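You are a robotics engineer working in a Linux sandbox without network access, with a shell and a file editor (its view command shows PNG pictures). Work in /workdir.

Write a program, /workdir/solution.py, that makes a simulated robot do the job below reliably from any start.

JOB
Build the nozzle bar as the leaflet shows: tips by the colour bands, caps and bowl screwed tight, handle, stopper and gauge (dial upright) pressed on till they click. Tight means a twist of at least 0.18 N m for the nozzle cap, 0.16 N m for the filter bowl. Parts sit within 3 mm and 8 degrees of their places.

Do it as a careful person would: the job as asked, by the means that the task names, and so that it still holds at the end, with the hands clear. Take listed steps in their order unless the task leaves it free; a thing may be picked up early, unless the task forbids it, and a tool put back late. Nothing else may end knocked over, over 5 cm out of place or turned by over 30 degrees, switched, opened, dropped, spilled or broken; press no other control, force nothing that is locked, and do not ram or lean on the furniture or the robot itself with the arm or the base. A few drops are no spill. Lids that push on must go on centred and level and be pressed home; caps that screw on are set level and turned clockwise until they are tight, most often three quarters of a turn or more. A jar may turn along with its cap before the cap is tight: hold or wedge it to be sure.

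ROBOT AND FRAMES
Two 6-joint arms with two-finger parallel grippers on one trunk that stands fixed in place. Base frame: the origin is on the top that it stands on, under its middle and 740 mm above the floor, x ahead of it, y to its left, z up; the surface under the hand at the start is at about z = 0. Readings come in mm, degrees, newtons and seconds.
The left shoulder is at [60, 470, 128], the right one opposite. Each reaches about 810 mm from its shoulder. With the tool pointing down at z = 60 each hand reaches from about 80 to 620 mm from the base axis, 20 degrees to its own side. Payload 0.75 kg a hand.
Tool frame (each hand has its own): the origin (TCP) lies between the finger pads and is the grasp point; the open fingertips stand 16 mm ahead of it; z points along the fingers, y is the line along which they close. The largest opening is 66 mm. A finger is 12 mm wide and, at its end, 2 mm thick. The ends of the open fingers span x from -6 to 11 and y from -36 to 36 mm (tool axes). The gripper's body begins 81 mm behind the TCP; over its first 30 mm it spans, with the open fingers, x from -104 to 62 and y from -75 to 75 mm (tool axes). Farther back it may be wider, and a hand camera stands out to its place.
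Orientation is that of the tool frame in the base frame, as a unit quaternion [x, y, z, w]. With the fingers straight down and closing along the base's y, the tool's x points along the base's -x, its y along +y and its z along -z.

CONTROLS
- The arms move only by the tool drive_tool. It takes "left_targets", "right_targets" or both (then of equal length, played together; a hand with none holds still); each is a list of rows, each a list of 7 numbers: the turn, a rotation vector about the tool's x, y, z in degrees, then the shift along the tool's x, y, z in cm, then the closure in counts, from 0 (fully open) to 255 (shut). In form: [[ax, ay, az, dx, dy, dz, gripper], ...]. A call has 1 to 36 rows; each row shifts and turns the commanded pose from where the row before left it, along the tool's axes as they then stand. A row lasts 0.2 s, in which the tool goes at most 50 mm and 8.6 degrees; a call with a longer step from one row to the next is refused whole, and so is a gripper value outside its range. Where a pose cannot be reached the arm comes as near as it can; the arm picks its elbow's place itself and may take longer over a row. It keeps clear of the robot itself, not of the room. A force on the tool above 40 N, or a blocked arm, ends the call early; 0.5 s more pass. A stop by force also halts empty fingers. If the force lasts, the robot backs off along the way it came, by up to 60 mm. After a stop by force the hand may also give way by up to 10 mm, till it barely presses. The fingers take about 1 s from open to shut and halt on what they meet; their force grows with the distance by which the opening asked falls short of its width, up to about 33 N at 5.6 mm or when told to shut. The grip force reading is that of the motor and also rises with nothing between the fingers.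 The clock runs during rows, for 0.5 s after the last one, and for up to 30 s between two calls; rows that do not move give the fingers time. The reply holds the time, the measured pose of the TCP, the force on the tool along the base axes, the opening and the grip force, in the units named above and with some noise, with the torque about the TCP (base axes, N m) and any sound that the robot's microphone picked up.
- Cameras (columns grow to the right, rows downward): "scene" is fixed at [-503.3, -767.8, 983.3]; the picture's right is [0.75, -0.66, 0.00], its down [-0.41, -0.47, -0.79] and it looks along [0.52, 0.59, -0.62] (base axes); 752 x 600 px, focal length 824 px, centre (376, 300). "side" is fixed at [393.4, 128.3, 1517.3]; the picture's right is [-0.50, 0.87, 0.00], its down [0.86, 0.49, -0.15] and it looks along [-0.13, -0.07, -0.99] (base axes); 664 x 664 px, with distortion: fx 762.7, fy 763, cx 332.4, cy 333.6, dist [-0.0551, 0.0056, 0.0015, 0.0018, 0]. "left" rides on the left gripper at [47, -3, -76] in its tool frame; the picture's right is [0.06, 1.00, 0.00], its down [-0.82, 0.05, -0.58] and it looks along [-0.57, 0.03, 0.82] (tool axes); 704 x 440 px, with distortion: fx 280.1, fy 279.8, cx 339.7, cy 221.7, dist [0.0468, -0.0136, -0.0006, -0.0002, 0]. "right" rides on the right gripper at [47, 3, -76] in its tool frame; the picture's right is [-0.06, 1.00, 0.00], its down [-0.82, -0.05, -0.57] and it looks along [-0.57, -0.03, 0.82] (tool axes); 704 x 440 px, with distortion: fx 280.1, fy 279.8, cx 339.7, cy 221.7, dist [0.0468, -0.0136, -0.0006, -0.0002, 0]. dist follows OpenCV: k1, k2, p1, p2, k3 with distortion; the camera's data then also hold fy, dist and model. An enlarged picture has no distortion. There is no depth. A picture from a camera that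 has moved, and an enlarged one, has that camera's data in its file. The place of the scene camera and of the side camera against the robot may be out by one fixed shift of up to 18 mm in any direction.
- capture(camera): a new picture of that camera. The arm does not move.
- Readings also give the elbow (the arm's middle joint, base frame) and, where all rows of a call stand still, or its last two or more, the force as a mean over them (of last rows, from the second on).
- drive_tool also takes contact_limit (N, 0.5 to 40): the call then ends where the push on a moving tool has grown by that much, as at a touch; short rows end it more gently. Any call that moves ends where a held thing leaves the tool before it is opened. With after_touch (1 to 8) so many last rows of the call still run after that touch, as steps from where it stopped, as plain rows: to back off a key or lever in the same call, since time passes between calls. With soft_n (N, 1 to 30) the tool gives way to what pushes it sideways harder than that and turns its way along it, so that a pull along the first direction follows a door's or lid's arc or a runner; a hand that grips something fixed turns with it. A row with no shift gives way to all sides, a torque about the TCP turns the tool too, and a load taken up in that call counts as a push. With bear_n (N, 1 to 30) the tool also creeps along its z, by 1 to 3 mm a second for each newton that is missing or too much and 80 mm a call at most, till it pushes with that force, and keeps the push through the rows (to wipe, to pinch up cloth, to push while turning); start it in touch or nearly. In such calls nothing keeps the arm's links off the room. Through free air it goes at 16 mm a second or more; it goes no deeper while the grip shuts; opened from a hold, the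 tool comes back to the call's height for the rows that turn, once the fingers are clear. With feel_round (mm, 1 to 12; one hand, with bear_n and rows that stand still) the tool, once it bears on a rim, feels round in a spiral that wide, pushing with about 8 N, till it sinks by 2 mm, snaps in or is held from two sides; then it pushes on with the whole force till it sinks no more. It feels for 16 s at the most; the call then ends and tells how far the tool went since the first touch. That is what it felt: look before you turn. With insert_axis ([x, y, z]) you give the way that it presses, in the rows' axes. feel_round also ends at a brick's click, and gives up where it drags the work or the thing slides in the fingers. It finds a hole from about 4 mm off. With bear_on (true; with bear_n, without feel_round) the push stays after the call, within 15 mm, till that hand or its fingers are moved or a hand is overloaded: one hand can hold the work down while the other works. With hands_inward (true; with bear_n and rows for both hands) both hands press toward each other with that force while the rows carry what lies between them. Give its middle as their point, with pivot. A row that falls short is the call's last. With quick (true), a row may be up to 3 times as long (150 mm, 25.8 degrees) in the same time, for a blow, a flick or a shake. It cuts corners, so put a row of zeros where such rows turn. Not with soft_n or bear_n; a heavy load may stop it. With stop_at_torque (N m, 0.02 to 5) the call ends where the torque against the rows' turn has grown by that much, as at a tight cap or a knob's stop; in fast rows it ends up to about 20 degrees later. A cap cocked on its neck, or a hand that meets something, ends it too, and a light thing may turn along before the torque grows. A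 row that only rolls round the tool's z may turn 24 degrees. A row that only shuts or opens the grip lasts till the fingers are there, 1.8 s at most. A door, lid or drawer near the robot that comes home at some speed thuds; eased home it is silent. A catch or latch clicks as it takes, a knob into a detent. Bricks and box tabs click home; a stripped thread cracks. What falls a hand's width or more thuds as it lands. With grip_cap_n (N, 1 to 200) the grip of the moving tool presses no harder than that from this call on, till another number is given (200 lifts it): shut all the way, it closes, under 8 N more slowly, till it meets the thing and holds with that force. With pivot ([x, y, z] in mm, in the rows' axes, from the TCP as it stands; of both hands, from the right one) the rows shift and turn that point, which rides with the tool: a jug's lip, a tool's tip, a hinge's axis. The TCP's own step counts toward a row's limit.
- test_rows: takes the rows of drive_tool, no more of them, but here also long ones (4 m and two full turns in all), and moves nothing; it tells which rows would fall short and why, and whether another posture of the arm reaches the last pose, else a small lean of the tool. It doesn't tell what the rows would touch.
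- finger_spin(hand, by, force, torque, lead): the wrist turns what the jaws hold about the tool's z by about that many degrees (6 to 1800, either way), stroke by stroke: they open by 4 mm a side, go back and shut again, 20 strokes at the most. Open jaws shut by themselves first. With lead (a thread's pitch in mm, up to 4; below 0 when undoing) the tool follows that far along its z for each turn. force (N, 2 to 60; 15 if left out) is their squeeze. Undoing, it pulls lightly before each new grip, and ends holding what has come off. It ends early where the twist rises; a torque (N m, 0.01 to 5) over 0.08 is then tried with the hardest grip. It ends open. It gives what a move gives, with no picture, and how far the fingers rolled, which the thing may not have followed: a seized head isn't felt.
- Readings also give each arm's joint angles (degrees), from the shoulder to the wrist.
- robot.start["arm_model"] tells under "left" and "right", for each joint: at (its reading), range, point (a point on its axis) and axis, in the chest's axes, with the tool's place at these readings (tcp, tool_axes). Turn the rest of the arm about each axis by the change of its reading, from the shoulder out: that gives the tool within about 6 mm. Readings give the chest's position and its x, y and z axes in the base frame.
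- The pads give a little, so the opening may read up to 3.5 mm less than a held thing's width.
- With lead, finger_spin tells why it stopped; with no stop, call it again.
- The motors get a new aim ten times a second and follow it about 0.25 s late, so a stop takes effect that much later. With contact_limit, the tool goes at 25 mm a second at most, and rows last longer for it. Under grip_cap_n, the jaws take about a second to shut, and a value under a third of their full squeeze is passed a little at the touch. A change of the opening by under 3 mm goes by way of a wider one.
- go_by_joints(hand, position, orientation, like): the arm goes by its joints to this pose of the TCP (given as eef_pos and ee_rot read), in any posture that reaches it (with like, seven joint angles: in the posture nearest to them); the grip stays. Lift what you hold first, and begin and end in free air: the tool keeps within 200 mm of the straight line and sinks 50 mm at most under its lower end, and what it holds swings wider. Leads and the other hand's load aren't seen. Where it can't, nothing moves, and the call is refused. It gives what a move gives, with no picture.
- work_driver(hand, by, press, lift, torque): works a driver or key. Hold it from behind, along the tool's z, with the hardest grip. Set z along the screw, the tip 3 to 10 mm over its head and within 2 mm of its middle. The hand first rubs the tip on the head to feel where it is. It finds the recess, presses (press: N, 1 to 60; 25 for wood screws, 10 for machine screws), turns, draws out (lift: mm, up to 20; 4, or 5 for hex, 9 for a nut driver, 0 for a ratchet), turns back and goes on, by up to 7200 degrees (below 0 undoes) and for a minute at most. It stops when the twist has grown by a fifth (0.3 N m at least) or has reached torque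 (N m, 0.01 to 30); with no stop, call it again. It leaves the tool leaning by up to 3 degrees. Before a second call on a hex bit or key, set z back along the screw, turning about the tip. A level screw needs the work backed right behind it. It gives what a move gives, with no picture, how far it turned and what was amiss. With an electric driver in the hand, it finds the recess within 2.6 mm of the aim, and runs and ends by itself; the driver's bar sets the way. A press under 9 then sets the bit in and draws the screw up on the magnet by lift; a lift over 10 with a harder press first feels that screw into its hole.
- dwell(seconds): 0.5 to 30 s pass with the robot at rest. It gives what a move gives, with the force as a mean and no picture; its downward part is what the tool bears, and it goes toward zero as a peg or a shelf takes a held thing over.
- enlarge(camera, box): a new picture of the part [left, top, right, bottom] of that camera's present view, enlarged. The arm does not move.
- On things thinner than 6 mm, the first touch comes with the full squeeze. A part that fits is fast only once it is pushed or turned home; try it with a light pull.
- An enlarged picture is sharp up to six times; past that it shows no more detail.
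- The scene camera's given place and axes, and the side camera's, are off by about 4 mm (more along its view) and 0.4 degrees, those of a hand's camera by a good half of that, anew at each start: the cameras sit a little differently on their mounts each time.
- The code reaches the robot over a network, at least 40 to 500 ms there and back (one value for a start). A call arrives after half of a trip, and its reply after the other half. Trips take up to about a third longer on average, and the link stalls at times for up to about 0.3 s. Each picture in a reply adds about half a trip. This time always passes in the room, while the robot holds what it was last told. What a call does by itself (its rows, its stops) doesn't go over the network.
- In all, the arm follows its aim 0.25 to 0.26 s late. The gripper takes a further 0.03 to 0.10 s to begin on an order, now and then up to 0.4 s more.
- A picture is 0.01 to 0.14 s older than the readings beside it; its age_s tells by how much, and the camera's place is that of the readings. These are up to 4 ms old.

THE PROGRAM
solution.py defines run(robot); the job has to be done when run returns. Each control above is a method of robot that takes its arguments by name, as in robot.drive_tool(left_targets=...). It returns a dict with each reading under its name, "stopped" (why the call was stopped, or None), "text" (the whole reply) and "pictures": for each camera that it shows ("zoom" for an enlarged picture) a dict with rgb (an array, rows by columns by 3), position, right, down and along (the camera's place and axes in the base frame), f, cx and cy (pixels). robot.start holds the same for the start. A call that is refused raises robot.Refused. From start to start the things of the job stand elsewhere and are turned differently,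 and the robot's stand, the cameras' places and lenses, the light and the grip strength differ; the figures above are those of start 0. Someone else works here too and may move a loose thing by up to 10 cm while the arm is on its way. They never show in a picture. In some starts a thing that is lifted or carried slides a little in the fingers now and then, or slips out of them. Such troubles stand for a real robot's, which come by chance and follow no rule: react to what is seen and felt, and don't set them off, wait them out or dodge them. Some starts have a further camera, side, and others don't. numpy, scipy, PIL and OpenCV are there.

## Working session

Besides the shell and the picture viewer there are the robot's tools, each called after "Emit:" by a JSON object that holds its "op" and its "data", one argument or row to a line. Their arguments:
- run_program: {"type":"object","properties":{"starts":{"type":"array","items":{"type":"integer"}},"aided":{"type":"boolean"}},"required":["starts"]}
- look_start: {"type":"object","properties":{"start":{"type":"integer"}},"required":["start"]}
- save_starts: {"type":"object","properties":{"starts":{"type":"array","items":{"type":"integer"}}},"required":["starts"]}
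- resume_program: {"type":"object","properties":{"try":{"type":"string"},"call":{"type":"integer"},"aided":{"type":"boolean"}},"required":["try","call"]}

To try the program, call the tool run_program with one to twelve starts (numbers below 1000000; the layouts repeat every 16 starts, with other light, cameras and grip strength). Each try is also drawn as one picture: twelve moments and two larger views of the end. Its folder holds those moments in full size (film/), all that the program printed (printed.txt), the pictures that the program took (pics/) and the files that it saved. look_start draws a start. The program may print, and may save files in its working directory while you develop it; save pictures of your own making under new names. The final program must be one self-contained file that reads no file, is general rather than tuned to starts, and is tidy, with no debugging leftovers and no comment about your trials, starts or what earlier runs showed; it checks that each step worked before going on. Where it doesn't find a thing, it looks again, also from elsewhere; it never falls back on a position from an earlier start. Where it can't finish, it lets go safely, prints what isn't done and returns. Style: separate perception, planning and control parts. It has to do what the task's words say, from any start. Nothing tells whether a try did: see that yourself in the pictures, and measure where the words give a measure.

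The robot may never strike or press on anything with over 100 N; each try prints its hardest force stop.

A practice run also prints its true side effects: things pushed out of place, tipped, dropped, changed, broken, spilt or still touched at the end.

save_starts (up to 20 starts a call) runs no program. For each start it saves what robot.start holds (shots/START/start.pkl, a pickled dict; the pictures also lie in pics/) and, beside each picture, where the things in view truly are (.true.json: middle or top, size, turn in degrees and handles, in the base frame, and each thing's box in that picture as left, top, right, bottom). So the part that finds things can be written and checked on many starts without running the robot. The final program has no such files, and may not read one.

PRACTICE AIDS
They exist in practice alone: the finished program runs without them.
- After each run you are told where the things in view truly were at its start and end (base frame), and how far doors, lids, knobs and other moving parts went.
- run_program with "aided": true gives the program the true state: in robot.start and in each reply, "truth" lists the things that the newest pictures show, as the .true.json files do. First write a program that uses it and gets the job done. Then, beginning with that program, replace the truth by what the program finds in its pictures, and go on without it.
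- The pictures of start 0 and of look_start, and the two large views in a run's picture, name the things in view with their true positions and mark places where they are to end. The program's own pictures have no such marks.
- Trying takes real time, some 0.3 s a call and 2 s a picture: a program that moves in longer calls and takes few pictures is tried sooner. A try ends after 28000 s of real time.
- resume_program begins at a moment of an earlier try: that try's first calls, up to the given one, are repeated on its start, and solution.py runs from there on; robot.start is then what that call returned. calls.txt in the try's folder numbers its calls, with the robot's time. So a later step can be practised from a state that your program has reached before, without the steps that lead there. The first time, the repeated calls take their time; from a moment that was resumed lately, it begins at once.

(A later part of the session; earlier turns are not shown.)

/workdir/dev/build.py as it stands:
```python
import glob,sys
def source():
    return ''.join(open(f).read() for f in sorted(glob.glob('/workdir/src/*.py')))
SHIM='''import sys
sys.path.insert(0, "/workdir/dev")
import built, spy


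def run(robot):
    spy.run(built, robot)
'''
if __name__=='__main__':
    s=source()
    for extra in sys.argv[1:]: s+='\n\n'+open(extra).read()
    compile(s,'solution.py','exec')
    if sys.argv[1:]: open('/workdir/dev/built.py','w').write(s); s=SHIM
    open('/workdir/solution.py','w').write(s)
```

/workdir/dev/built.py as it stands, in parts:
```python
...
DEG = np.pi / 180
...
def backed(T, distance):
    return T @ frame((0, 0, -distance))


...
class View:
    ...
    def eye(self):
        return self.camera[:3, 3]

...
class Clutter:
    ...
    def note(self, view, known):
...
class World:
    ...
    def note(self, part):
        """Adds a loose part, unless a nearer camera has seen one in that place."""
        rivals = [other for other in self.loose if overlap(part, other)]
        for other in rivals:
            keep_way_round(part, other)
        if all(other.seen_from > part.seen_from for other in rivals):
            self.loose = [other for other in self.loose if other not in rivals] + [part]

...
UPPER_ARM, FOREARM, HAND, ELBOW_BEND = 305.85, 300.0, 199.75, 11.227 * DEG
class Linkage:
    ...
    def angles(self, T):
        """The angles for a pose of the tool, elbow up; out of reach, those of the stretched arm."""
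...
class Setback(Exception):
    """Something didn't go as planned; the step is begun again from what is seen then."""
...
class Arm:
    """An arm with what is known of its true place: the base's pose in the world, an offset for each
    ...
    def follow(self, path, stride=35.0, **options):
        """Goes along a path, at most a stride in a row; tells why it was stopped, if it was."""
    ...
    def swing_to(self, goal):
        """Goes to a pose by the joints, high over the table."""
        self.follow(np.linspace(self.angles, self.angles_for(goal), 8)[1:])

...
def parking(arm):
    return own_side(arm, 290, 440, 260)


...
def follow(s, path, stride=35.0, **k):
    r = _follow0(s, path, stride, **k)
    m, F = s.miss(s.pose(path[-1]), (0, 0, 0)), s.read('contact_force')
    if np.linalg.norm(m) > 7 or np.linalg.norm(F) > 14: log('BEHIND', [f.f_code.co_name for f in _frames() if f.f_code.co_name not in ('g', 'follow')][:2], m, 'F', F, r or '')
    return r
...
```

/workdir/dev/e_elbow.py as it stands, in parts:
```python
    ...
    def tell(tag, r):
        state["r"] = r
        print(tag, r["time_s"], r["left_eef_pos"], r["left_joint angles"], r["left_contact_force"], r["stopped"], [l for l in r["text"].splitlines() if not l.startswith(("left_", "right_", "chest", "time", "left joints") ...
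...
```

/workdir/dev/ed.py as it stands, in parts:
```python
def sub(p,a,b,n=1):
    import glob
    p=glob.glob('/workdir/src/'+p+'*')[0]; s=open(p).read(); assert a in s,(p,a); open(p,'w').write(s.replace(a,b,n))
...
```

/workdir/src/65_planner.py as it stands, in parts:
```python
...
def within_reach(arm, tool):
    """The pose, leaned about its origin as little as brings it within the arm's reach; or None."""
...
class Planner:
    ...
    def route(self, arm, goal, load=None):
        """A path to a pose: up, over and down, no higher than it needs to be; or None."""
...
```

Emit:
{"op": "resume_program", "data": {
  "try": "040_start316",
  "call": 688
}}

```text
start 316: the program ran to its end; ended at 1248 s after 24 calls; force stops 0; side effects: none; picture: runs/044_start316/film.png
truly, at the start (base frame, mm): strainer middle [364.0, 60.0, 16.0], turned 21.0 degrees; strainer middle [374.0, -38.0, 16.0], turned -48.0 degrees; strainer middle [451.0, 170.0, 16.0], turned -117.0 degrees; strainer middle [353.0, 133.0, 16.0], turned 176.0 degrees; blue nozzle tip middle [249.0, 204.0, 13.0], turned 138.0 degrees; blue nozzle tip middle [202.0, -137.0, 13.0], turned -86.0 degrees; yellow nozzle tip middle [295.0, 155.0, 25.0], turned -90.0 degrees; yellow nozzle tip middle [212.0, -55.0, 13.0], turned 89.0 degrees; filter screen middle [359.0, 282.0, 29.0], turned 125.0 degrees; nozzle cap middle [177.0, 217.0, 12.0], turned -169.0 degrees; nozzle cap middle [254.0, 364.0, 12.0], turned -95.0 degrees; nozzle cap middle [246.0, -265.0, 12.0], turned 62.0 degrees; nozzle cap middle [82.0, -214.0, 12.0], turned 35.0 degrees; filter bowl middle [469.0, 318.0, 30.0], turned 65.0 degrees; valve handle middle [460.0, -295.0, 8.0], turned 21.0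 degrees; pressure gauge middle [215.0, 34.0, 20.0], turned -28.0 degrees
truly, at the end (base frame, mm): strainer middle [420.0, -59.0, 70.0], turned -56.0 degrees; blue nozzle tip middle [420.0, 149.0, 92.0], turned 145.0 degrees; blue nozzle tip middle [419.0, -59.0, 93.0], turned -134.0 degrees; yellow nozzle tip middle [419.0, 80.0, 92.0], turned -84.0 degrees; yellow nozzle tip middle [420.0, 10.0, 92.0], turned 111.0 degrees; filter screen middle [359.0, 282.0, 29.0], turned 125.0 degrees; nozzle cap middle [420.0, 80.0, 80.0], turned 148.0 degrees; nozzle cap middle [420.0, 150.0, 80.0], turned -80.0 degrees; nozzle cap middle [246.0, -265.0, 12.0], turned 62.0 degrees; nozzle cap middle [420.0, 10.0, 80.0], turned -28.0 degrees; filter bowl middle [469.0, 318.0, 30.0], turned 65.0 degrees; valve handle middle [460.0, -295.0, 8.0], turned 21.0 degrees; pressure gauge middle [215.0, 34.0, 20.0], turned -28.0 degrees; drain stopper middle [452.0, -9.0, 14.0], turned -13.0 degrees; red nozzle tip middle [294.0, 115.0, 25.0], turned -90.0 degrees; parts holder middle [294.0, 50.0, 9.0], turned -90.0 degrees
, 53.7, 0.0, 4.8, -0.8, 115.6, -27.0] [7.0, -9.1, 7.8] None []
radial -2 1229.3 [404.6, 36.9, 215.7] [51.7, 53.7, 0.0, 4.8, -0.8, 115.6, -27.0] [7.1, -7.7, 7.6] None ['left hand out of reach, approached as far as the arm can: row 1 (row 1: joint 3 at its end (1 is at the shoulder); short by 4.0 mm and 0.0 degrees)']
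radial -2 1230.8 [404.7, 37.0, 215.5] [51.7, 53.7, 0.0, 4.8, -0.8, 115.6, -27.0] [6.4, -8.8, 7.7] None []
radial -2 1231.9 [404.8, 37.0, 215.4] [51.7, 53.7, 0.0, 4.8, -0.8, 115.6, -27.0] [7.3, -9.6, 7.8] None ['left hand out of reach, approached as far as the arm can: row 1 (row 1: joint 3 at its end (1 is at the shoulder); short by 3.0 mm and 0.0 degrees)']
radial -2 1233.3 [403.8, 37.9, 214.9] [51.7, 53.7, 0.0, 4.9, -0.8, 115.9, -27.0] [6.2, -9.0, 7.2] None []
radial -2 1234.4 [403.8, 37.9, 214.9] [51.7, 53.7, 0.0, 4.9, -0.8, 115.9, -27.0] [7.0, -8.7, 6.6] None ['left hand out of reach, approached as far as the arm can: row 1 (row 1: joint 3 at its end (1 is at the shoulder); short by 3.0 mm and 0.0 degrees)']
radial -2 1235.8 [403.9, 37.9, 214.7] [51.7, 53.7, 0.0, 4.9, -0.8, 115.9, -27.0] [7.5, -8.4, 5.8] None []
radial 20 1236.9 [407.4, 33.5, 214.6] [51.7, 52.6, 0.0, 7.3, -0.8, 113.3, -27.0] [-1.8, 1.4, -2.4] None ['left hand out of reach, approached as far as the arm can: row 1 (row 1: the arm is stretched; short by 17.0 mm and 0.0 degrees)']
radial 20 1238.0 [407.5, 33.5, 214.7] [51.7, 52.5, 0.0, 7.6, -0.8, 113.1, -27.0] [-0.9, 0.8, -2.5] None ['left hand out of reach, approached as far as the arm can: row 1 (row 1: the arm is stretched; short by 20.0 mm and 0.0 degrees)']
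radial -10 1239.4 [401.5, 41.3, 212.4] [51.7, 54.1, 0.0, 4.6, -0.8, 117.4, -27.1] [7.6, -10.0, 7.8] None []
radial -10 1240.9 [398.7, 44.8, 208.6] [51.7, 54.4, 0.0, 4.7, -0.8, 118.7, -27.1] [8.0, -10.3, 7.7] None []
radial -10 1242.3 [398.8, 44.8, 208.3] [51.7, 54.4, 0.0, 4.7, -0.8, 118.7, -27.1] [8.3, -10.8, 8.1] None []
radial 45 1243.6 [407.6, 34.3, 216.4] [51.7, 52.1, 0.0, 7.9, -0.8, 113.0, -27.0] [-1.2, 0.3, -2.7] None ['left hand out of reach, approached as far as the arm can: row 1 (row 1: the arm is stretched; short by 15.0 mm and 0.0 degrees)']
radial -45 1245.1 [400.7, 42.9, 211.5] [51.7, 54.1, 0.0, 4.6, -0.8, 117.8, -27.1] [7.9, -10.8, 7.2] None []
radial 45 1246.4 [406.3, 35.9, 216.6] [51.7, 52.8, 0.0, 6.6, -0.8, 114.2, -27.0] [-0.4, 1.1, -3.2] None []
radial -45 1248.0 [401.0, 42.4, 214.8] [51.7, 53.8, 0.0, 4.7, -0.8, 117.5, -27.1] [8.5, -9.6, 7.9] None []
```

```bash
cd /workdir; grep -n "within_reach" src/*.py; cat dev/ed.py; cd dev; python3 - <<'EOF'
from ed import sub
sub('70', '''    def miss(self, goal, point):''', '''    def unlock_elbow(self):
        """An elbow that has gone past the straight line won't bend when the hand is drawn in.
        It is brought back by raising the arm and then curling three joints together."""
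        for _ in range(3):
            if self.angles[2] > ELBOW_BEND + 3 * DEG:
                return
            raised = self.angles.copy()
            raised[[1, 4]] = np.minimum(raised[[1, 4]], (28 * DEG, 98 * DEG))
            curled = raised + np.array([0, 14, 14, 0, 14, 0]) * DEG
            for goal in (raised, curled, curled + np.array([0, -17, 34, 0, -17, 0]) * DEG):
                if stopped := self.follow(np.linspace(self.angles, goal, 9)[1:]):
                    raise Setback(stopped)

    def miss(self, goal, point):''')
EOF
cd ..; python3 dev/e_elbow.py <<'EOF'
    arm = Arm.__new__(Arm)
    arm.robot, arm.hand, arm.linkage, arm.base, arm.offsets = robot, "left", link, np.eye(4), np.zeros(6)
    arm.trail, arm.closure, arm.latched = np.zeros(6), 72, False
    arm.note(robot.start)
    d = arm.drive
    def drive_(rows, **k):
        r = d(rows, **k); tell("rows %d" % len(rows), r); return r
    arm.drive = drive_
    arm.unlock_elbow()
    arm.swing_to(parking(arm))
EOF
```

```text
src/65_planner.py:79:def within_reach(arm, tool):
src/65_planner.py:467:            up, over = (within_reach(arm, lifted(T, max(height - bottom, 0))) for T, bottom in zip(ends, bottoms))
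src/65_planner.py:474:                middle = within_reach(arm, frame(outward(arm, middle[:3, 3]) * (330 - span)) @ middle)
src/70_arm.py:193:        goal = within_reach(self, goal)
src/75_crew.py:43:        end = within_reach(arm, goal)
def sub(p,a,b,n=1):
    import glob
    p=glob.glob('/workdir/src/'+p+'*')[0]; s=open(p).read(); assert a in s,(p,a); open(p,'w').write(s.replace(a,b,n))
def between(p,a,b,new):
    import glob
    p=glob.glob('/workdir/src/'+p+'*')[0]; s=open(p).read(); i=s.index(a); j=s.index(b,i+1) if b else len(s); open(p,'w').write(s[:i]+new+s[j:])
```

Emit:
{"op": "resume_program", "data": {
  "try": "040_start316",
  "call": 688
}}

```text
start 316: the program ran to its end; ended at 1231 s after 7 calls; force stops 0; side effects: none; picture: runs/045_start316/film.png
truly, at the start (base frame, mm): strainer middle [364.0, 60.0, 16.0], turned 21.0 degrees; strainer middle [374.0, -38.0, 16.0], turned -48.0 degrees; strainer middle [451.0, 170.0, 16.0], turned -117.0 degrees; strainer middle [353.0, 133.0, 16.0], turned 176.0 degrees; blue nozzle tip middle [249.0, 204.0, 13.0], turned 138.0 degrees; blue nozzle tip middle [202.0, -137.0, 13.0], turned -86.0 degrees; yellow nozzle tip middle [295.0, 155.0, 25.0], turned -90.0 degrees; yellow nozzle tip middle [212.0, -55.0, 13.0], turned 89.0 degrees; filter screen middle [359.0, 282.0, 29.0], turned 125.0 degrees; nozzle cap middle [177.0, 217.0, 12.0], turned -169.0 degrees; nozzle cap middle [254.0, 364.0, 12.0], turned -95.0 degrees; nozzle cap middle [246.0, -265.0, 12.0], turned 62.0 degrees; nozzle cap middle [82.0, -214.0, 12.0], turned 35.0 degrees; filter bowl middle [469.0, 318.0, 30.0], turned 65.0 degrees; valve handle middle [460.0, -295.0, 8.0], turned 21.0 degrees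; pressure gauge middle [215.0, 34.0, 20.0], turned -28.0 degrees
truly, at the end (base frame, mm): strainer middle [420.0, -59.0, 70.0], turned -56.0 degrees; blue nozzle tip middle [420.0, 149.0, 92.0], turned 145.0 degrees; blue nozzle tip middle [419.0, -59.0, 93.0], turned -134.0 degrees; yellow nozzle tip middle [419.0, 80.0, 92.0], turned -84.0 degrees; yellow nozzle tip middle [420.0, 10.0, 92.0], turned 111.0 degrees; filter screen middle [359.0, 282.0, 29.0], turned 125.0 degrees; nozzle cap middle [420.0, 80.0, 80.0], turned 148.0 degrees; nozzle cap middle [420.0, 150.0, 80.0], turned -80.0 degrees; nozzle cap middle [246.0, -265.0, 12.0], turned 62.0 degrees; nozzle cap middle [420.0, 10.0, 80.0], turned -28.0 degrees; filter bowl middle [469.0, 318.0, 30.0], turned 65.0 degrees; valve handle middle [460.0, -295.0, 8.0], turned 21.0 degrees; pressure gauge middle [215.0, 34.0, 20.0], turned -28.0 degrees; drain stopper middle [452.0, -9.0, 14.0], turned -13.0 degrees; red nozzle tip middle [294.0, 115.0, 25.0], turned -90.0 degrees; gasket box middle [670.0, -420.0, 25.0], turned -98.0 degrees
rows 15 1217.8 [419.9, 17.6, 277.3] [51.8, 48.3, 0.0, 4.9, -0.9, 104.9, -27.0] [5.2, -6.8, 4.0] None ['left hand out of reach, approached as far as the arm can: row 7 (row 7: joint 3 at its end (1 is at the shoulder); short by 32.0 mm and 4.0 degrees)']
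rows 6 1219.8 [388.2, 55.4, 261.7] [51.8, 48.5, 0.0, 5.1, -0.5, 119.8, -27.1] [3.8, -5.3, 4.5] None []
rows 3 1220.9 [388.1, 55.6, 261.6] [51.8, 48.5, 0.0, 5.1, -0.5, 119.8, -27.1] [3.7, -5.2, 5.6] None ['left hand out of reach, approached as far as the arm can: row 1 (row 1: joint 3 at its end (1 is at the shoulder); short by 22.0 mm and 1.0 degrees)']
rows 11 1223.0 [391.6, 52.8, 366.8] [51.7, 38.9, 0.0, 4.2, -0.6, 109.1, -27.1] [3.6, -4.1, 3.8] None ['left hand out of reach, approached as far as the arm can: row 6 (row 6: joint 3 at its end (1 is at the shoulder); short by 17.0 mm and 4.0 degrees)']
rows 7 1225.2 [391.9, 50.3, 266.7] [51.8, 43.9, 0.0, 13.6, -0.3, 113.6, -27.4] [0.4, -0.7, 1.2] None []
rows 3 1226.7 [369.7, 80.0, 238.5] [51.7, 25.1, 0.0, 52.9, -0.5, 95.3, -27.3] [2.0, -2.6, 1.0] None []
rows 17 1231.0 [287.9, 439.7, 259.5] [6.1, -24.5, 0.0, 108.1, 1.7, 95.9, 6.0] [1.2, -0.8, 1.9] None []
```

```bash
cd /workdir/dev; python3 - <<'EOF'
from ed import sub
sub('70', '''            for goal in (raised, curled, curled + np.array([0, -17, 34, 0, -17, 0]) * DEG):''',
'''            for goal in (raised, raised, curled, curled + np.array([0, -17, 34, 0, -17, 0]) * DEG):''')
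sub('70', '''                self.trail = np.zeros(6)
                return stopped
        friction''', '''                self.trail = np.zeros(6)
                return stopped
            if "out of reach" in self.reply["text"]:
                break
        friction''')
sub('65', 'np.array([0, 0, 3, 0, 0, 0]) * DEG', 'np.array([0, 0, 8, 0, 0, 0]) * DEG')
sub('75', '''        if np.linalg.norm(arm.miss(parking(arm), (0, 0, 0))) > 60:
            self.move(arm, parking(arm))

    def move(self, arm, goal, load=None):
        end = within_reach(arm, goal)
        path = None if end is None else self.planner.route(arm, end, load)
        trouble = arm.follow(path) if path else "no clear way for the arm"
        if trouble:
            self.planner.failures += [(arm, goal), (arm, backed(goal, -50))]
            raise Setback(trouble)
''', '''        if not arm.is_near(parking(arm)):
            self.move(arm, parking(arm))

    def move(self, arm, goal, load=None):
        end = within_reach(arm, goal)
        for _ in range(2):
            arm.unlock_elbow()
            path = None if end is None else self.planner.route(arm, end, load)
            if trouble := arm.follow(path) if path else "no clear way for the arm":
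                break
            if arm.is_near(goal):
                return
        self.planner.failures += [(arm, goal), (arm, backed(goal, -50))]
        raise Setback(trouble or "the arm has stopped short")
''')
sub('70', '''    def trim(self, goal, point, upward''', '''    def is_near(self, goal):
        return np.linalg.norm(self.miss(goal, (0, 0, 0))) < 60

    def trim(self, goal, point, upward''')
EOF
cd ..; diff -r src_bak_040 src; python3 dev/e_elbow.py <<'EOF'
    arm = Arm.__new__(Arm)
    arm.robot, arm.hand, arm.linkage, arm.base, arm.offsets = robot, "left", link, np.eye(4), np.zeros(6)
    arm.trail, arm.closure, arm.latched = np.zeros(6), 72, False
    arm.note(robot.start)
    d = arm.drive
    def drive_(rows, **k):
        r = d(rows, **k); tell("rows %d" % len(rows), r); return r
    arm.drive = drive_
    arm.unlock_elbow()
    arm.swing_to(parking(arm))
    print(arm.is_near(parking(arm)))
EOF
```

```text
diff -r src_bak_040/65_planner.py src/65_planner.py
84c84
<         if within_range(arm.angles_for(leaned), np.array([0, 0, 3, 0, 0, 0]) * DEG):
---
>         if within_range(arm.angles_for(leaned), np.array([0, 0, 8, 0, 0, 0]) * DEG):
diff -r src_bak_040/70_arm.py src/70_arm.py
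178a179,180
>             if "out of reach" in self.reply["text"]:
>                 break
208a211,223
>     def unlock_elbow(self):
>         """An elbow that has gone past the straight line won't bend when the hand is drawn in.
>         It is brought back by raising the arm and then curling three joints together."""
>         for _ in range(3):
>             if self.angles[2] > ELBOW_BEND + 3 * DEG:
>                 return
>             raised = self.angles.copy()
>             raised[[1, 4]] = np.minimum(raised[[1, 4]], (28 * DEG, 98 * DEG))
>             curled = raised + np.array([0, 14, 14, 0, 14, 0]) * DEG
>             for goal in (raised, raised, curled, curled + np.array([0, -17, 34, 0, -17, 0]) * DEG):
>                 if stopped := self.follow(np.linspace(self.angles, goal, 9)[1:]):
>                     raise Setback(stopped)
> 
210a226,228
> 
>     def is_near(self, goal):
>         return np.linalg.norm(self.miss(goal, (0, 0, 0))) < 60
diff -r src_bak_040/75_crew.py src/75_crew.py
39c39
<         if np.linalg.norm(arm.miss(parking(arm), (0, 0, 0))) > 60:
---
>         if not arm.is_near(parking(arm)):
44,48c44,52
<         path = None if end is None else self.planner.route(arm, end, load)
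<         trouble = arm.follow(path) if path else "no clear way for the arm"
<         if trouble:
<             self.planner.failures += [(arm, goal), (arm, backed(goal, -50))]
<             raise Setback(trouble)
---
>         for _ in range(2):
>             arm.unlock_elbow()
>             path = None if end is None else self.planner.route(arm, end, load)
>             if trouble := arm.follow(path) if path else "no clear way for the arm":
>                 break
>             if arm.is_near(goal):
>                 return
>         self.planner.failures += [(arm, goal), (arm, backed(goal, -50))]
>         raise Setback(trouble or "the arm has stopped short")
```

Emit:
{"op": "resume_program", "data": {
  "try": "040_start316",
  "call": 688
}}

```text
start 316: the program ran to its end; ended at 1228 s after 5 calls; force stops 0; side effects: none; picture: runs/046_start316/film.png
truly, at the start (base frame, mm): strainer middle [364.0, 60.0, 16.0], turned 21.0 degrees; strainer middle [374.0, -38.0, 16.0], turned -48.0 degrees; strainer middle [451.0, 170.0, 16.0], turned -117.0 degrees; strainer middle [353.0, 133.0, 16.0], turned 176.0 degrees; blue nozzle tip middle [249.0, 204.0, 13.0], turned 138.0 degrees; blue nozzle tip middle [202.0, -137.0, 13.0], turned -86.0 degrees; yellow nozzle tip middle [295.0, 155.0, 25.0], turned -90.0 degrees; yellow nozzle tip middle [212.0, -55.0, 13.0], turned 89.0 degrees; filter screen middle [359.0, 282.0, 29.0], turned 125.0 degrees; nozzle cap middle [177.0, 217.0, 12.0], turned -169.0 degrees; nozzle cap middle [254.0, 364.0, 12.0], turned -95.0 degrees; nozzle cap middle [246.0, -265.0, 12.0], turned 62.0 degrees; nozzle cap middle [82.0, -214.0, 12.0], turned 35.0 degrees; filter bowl middle [469.0, 318.0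, 30.0], turned 65.0 degrees; valve handle middle [460.0, -295.0, 8.0], turned 21.0 degrees; pressure gauge middle [215.0, 34.0, 20.0], turned -28.0 degrees
truly, at the end (base frame, mm): strainer middle [420.0, -59.0, 70.0], turned -56.0 degrees; blue nozzle tip middle [420.0, 149.0, 92.0], turned 145.0 degrees; blue nozzle tip middle [419.0, -59.0, 93.0], turned -134.0 degrees; yellow nozzle tip middle [419.0, 80.0, 92.0], turned -84.0 degrees; yellow nozzle tip middle [420.0, 10.0, 92.0], turned 111.0 degrees; filter screen middle [359.0, 282.0, 29.0], turned 125.0 degrees; nozzle cap middle [420.0, 80.0, 80.0], turned 148.0 degrees; nozzle cap middle [420.0, 150.0, 80.0], turned -80.0 degrees; nozzle cap middle [246.0, -265.0, 12.0], turned 62.0 degrees; nozzle cap middle [420.0, 10.0, 80.0], turned -28.0 degrees; filter bowl middle [469.0, 318.0, 30.0], turned 65.0 degrees; valve handle middle [460.0, -295.0, 8.0], turned 21.0 degrees; pressure gauge middle [215.0, 34.0, 20.0], turned -28.0 degrees; drain stopper middle [452.0, -9.0, 14.0], turned -13.0 degrees; red nozzle tip middle [294.0, 115.0, 25.0], turned -90.0 degrees; gasket box middle [670.0, -420.0, 25.0], turned -98.0 degrees
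rows 15 1217.8 [419.9, 17.6, 277.3] [51.8, 48.3, 0.0, 4.9, -0.9, 104.9, -27.0] [5.2, -6.8, 4.0] None ['left hand out of reach, approached as far as the arm can: row 7 (row 7: joint 3 at its end (1 is at the shoulder); short by 32.0 mm and 4.0 degrees)']
rows 10 1219.8 [399.0, 45.2, 401.5] [51.7, 36.7, 0.0, 4.1, -0.9, 102.0, -27.0] [2.9, -3.8, 3.0] None ['left hand out of reach, approached as far as the arm can: row 6 (row 6: joint 3 at its end (1 is at the shoulder); short by 20.0 mm and 3.0 degrees)']
rows 9 1222.5 [391.3, 52.3, 268.9] [51.8, 42.6, 0.0, 15.6, -0.7, 112.8, -27.1] [-0.6, -0.5, 1.0] None []
rows 3 1224.0 [367.1, 83.2, 228.7] [51.8, 25.1, 0.0, 54.6, -0.5, 95.2, -27.1] [2.2, -3.6, 0.7] None []
rows 17 1228.2 [290.3, 438.7, 259.9] [6.4, -23.9, 0.0, 107.6, 1.6, 95.9, 6.2] [2.3, -0.8, 2.4] None []
True
```

```bash
cd /workdir/dev; python3 build.py; cd ..; cp -r src src_bak_047; awk 'length>120' solution.py | wc -l; wc -l solution.py; grep -n -E "open\(|pickle|import " solution.py; python3 -c "import solution; print('ok')"
```

```text
0
2856 solution.py
6:import contextlib
7:import copy
8:import functools
9:import itertools
10:import re
11:from dataclasses import dataclass, replace
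13:import cv2
14:import numpy as np
15:from scipy.optimize import linear_sum_assignment
16:from scipy.spatial import ConvexHull
17:from scipy.spatial.distance import cdist
18:from scipy.spatial.transform import Rotation
ok
```

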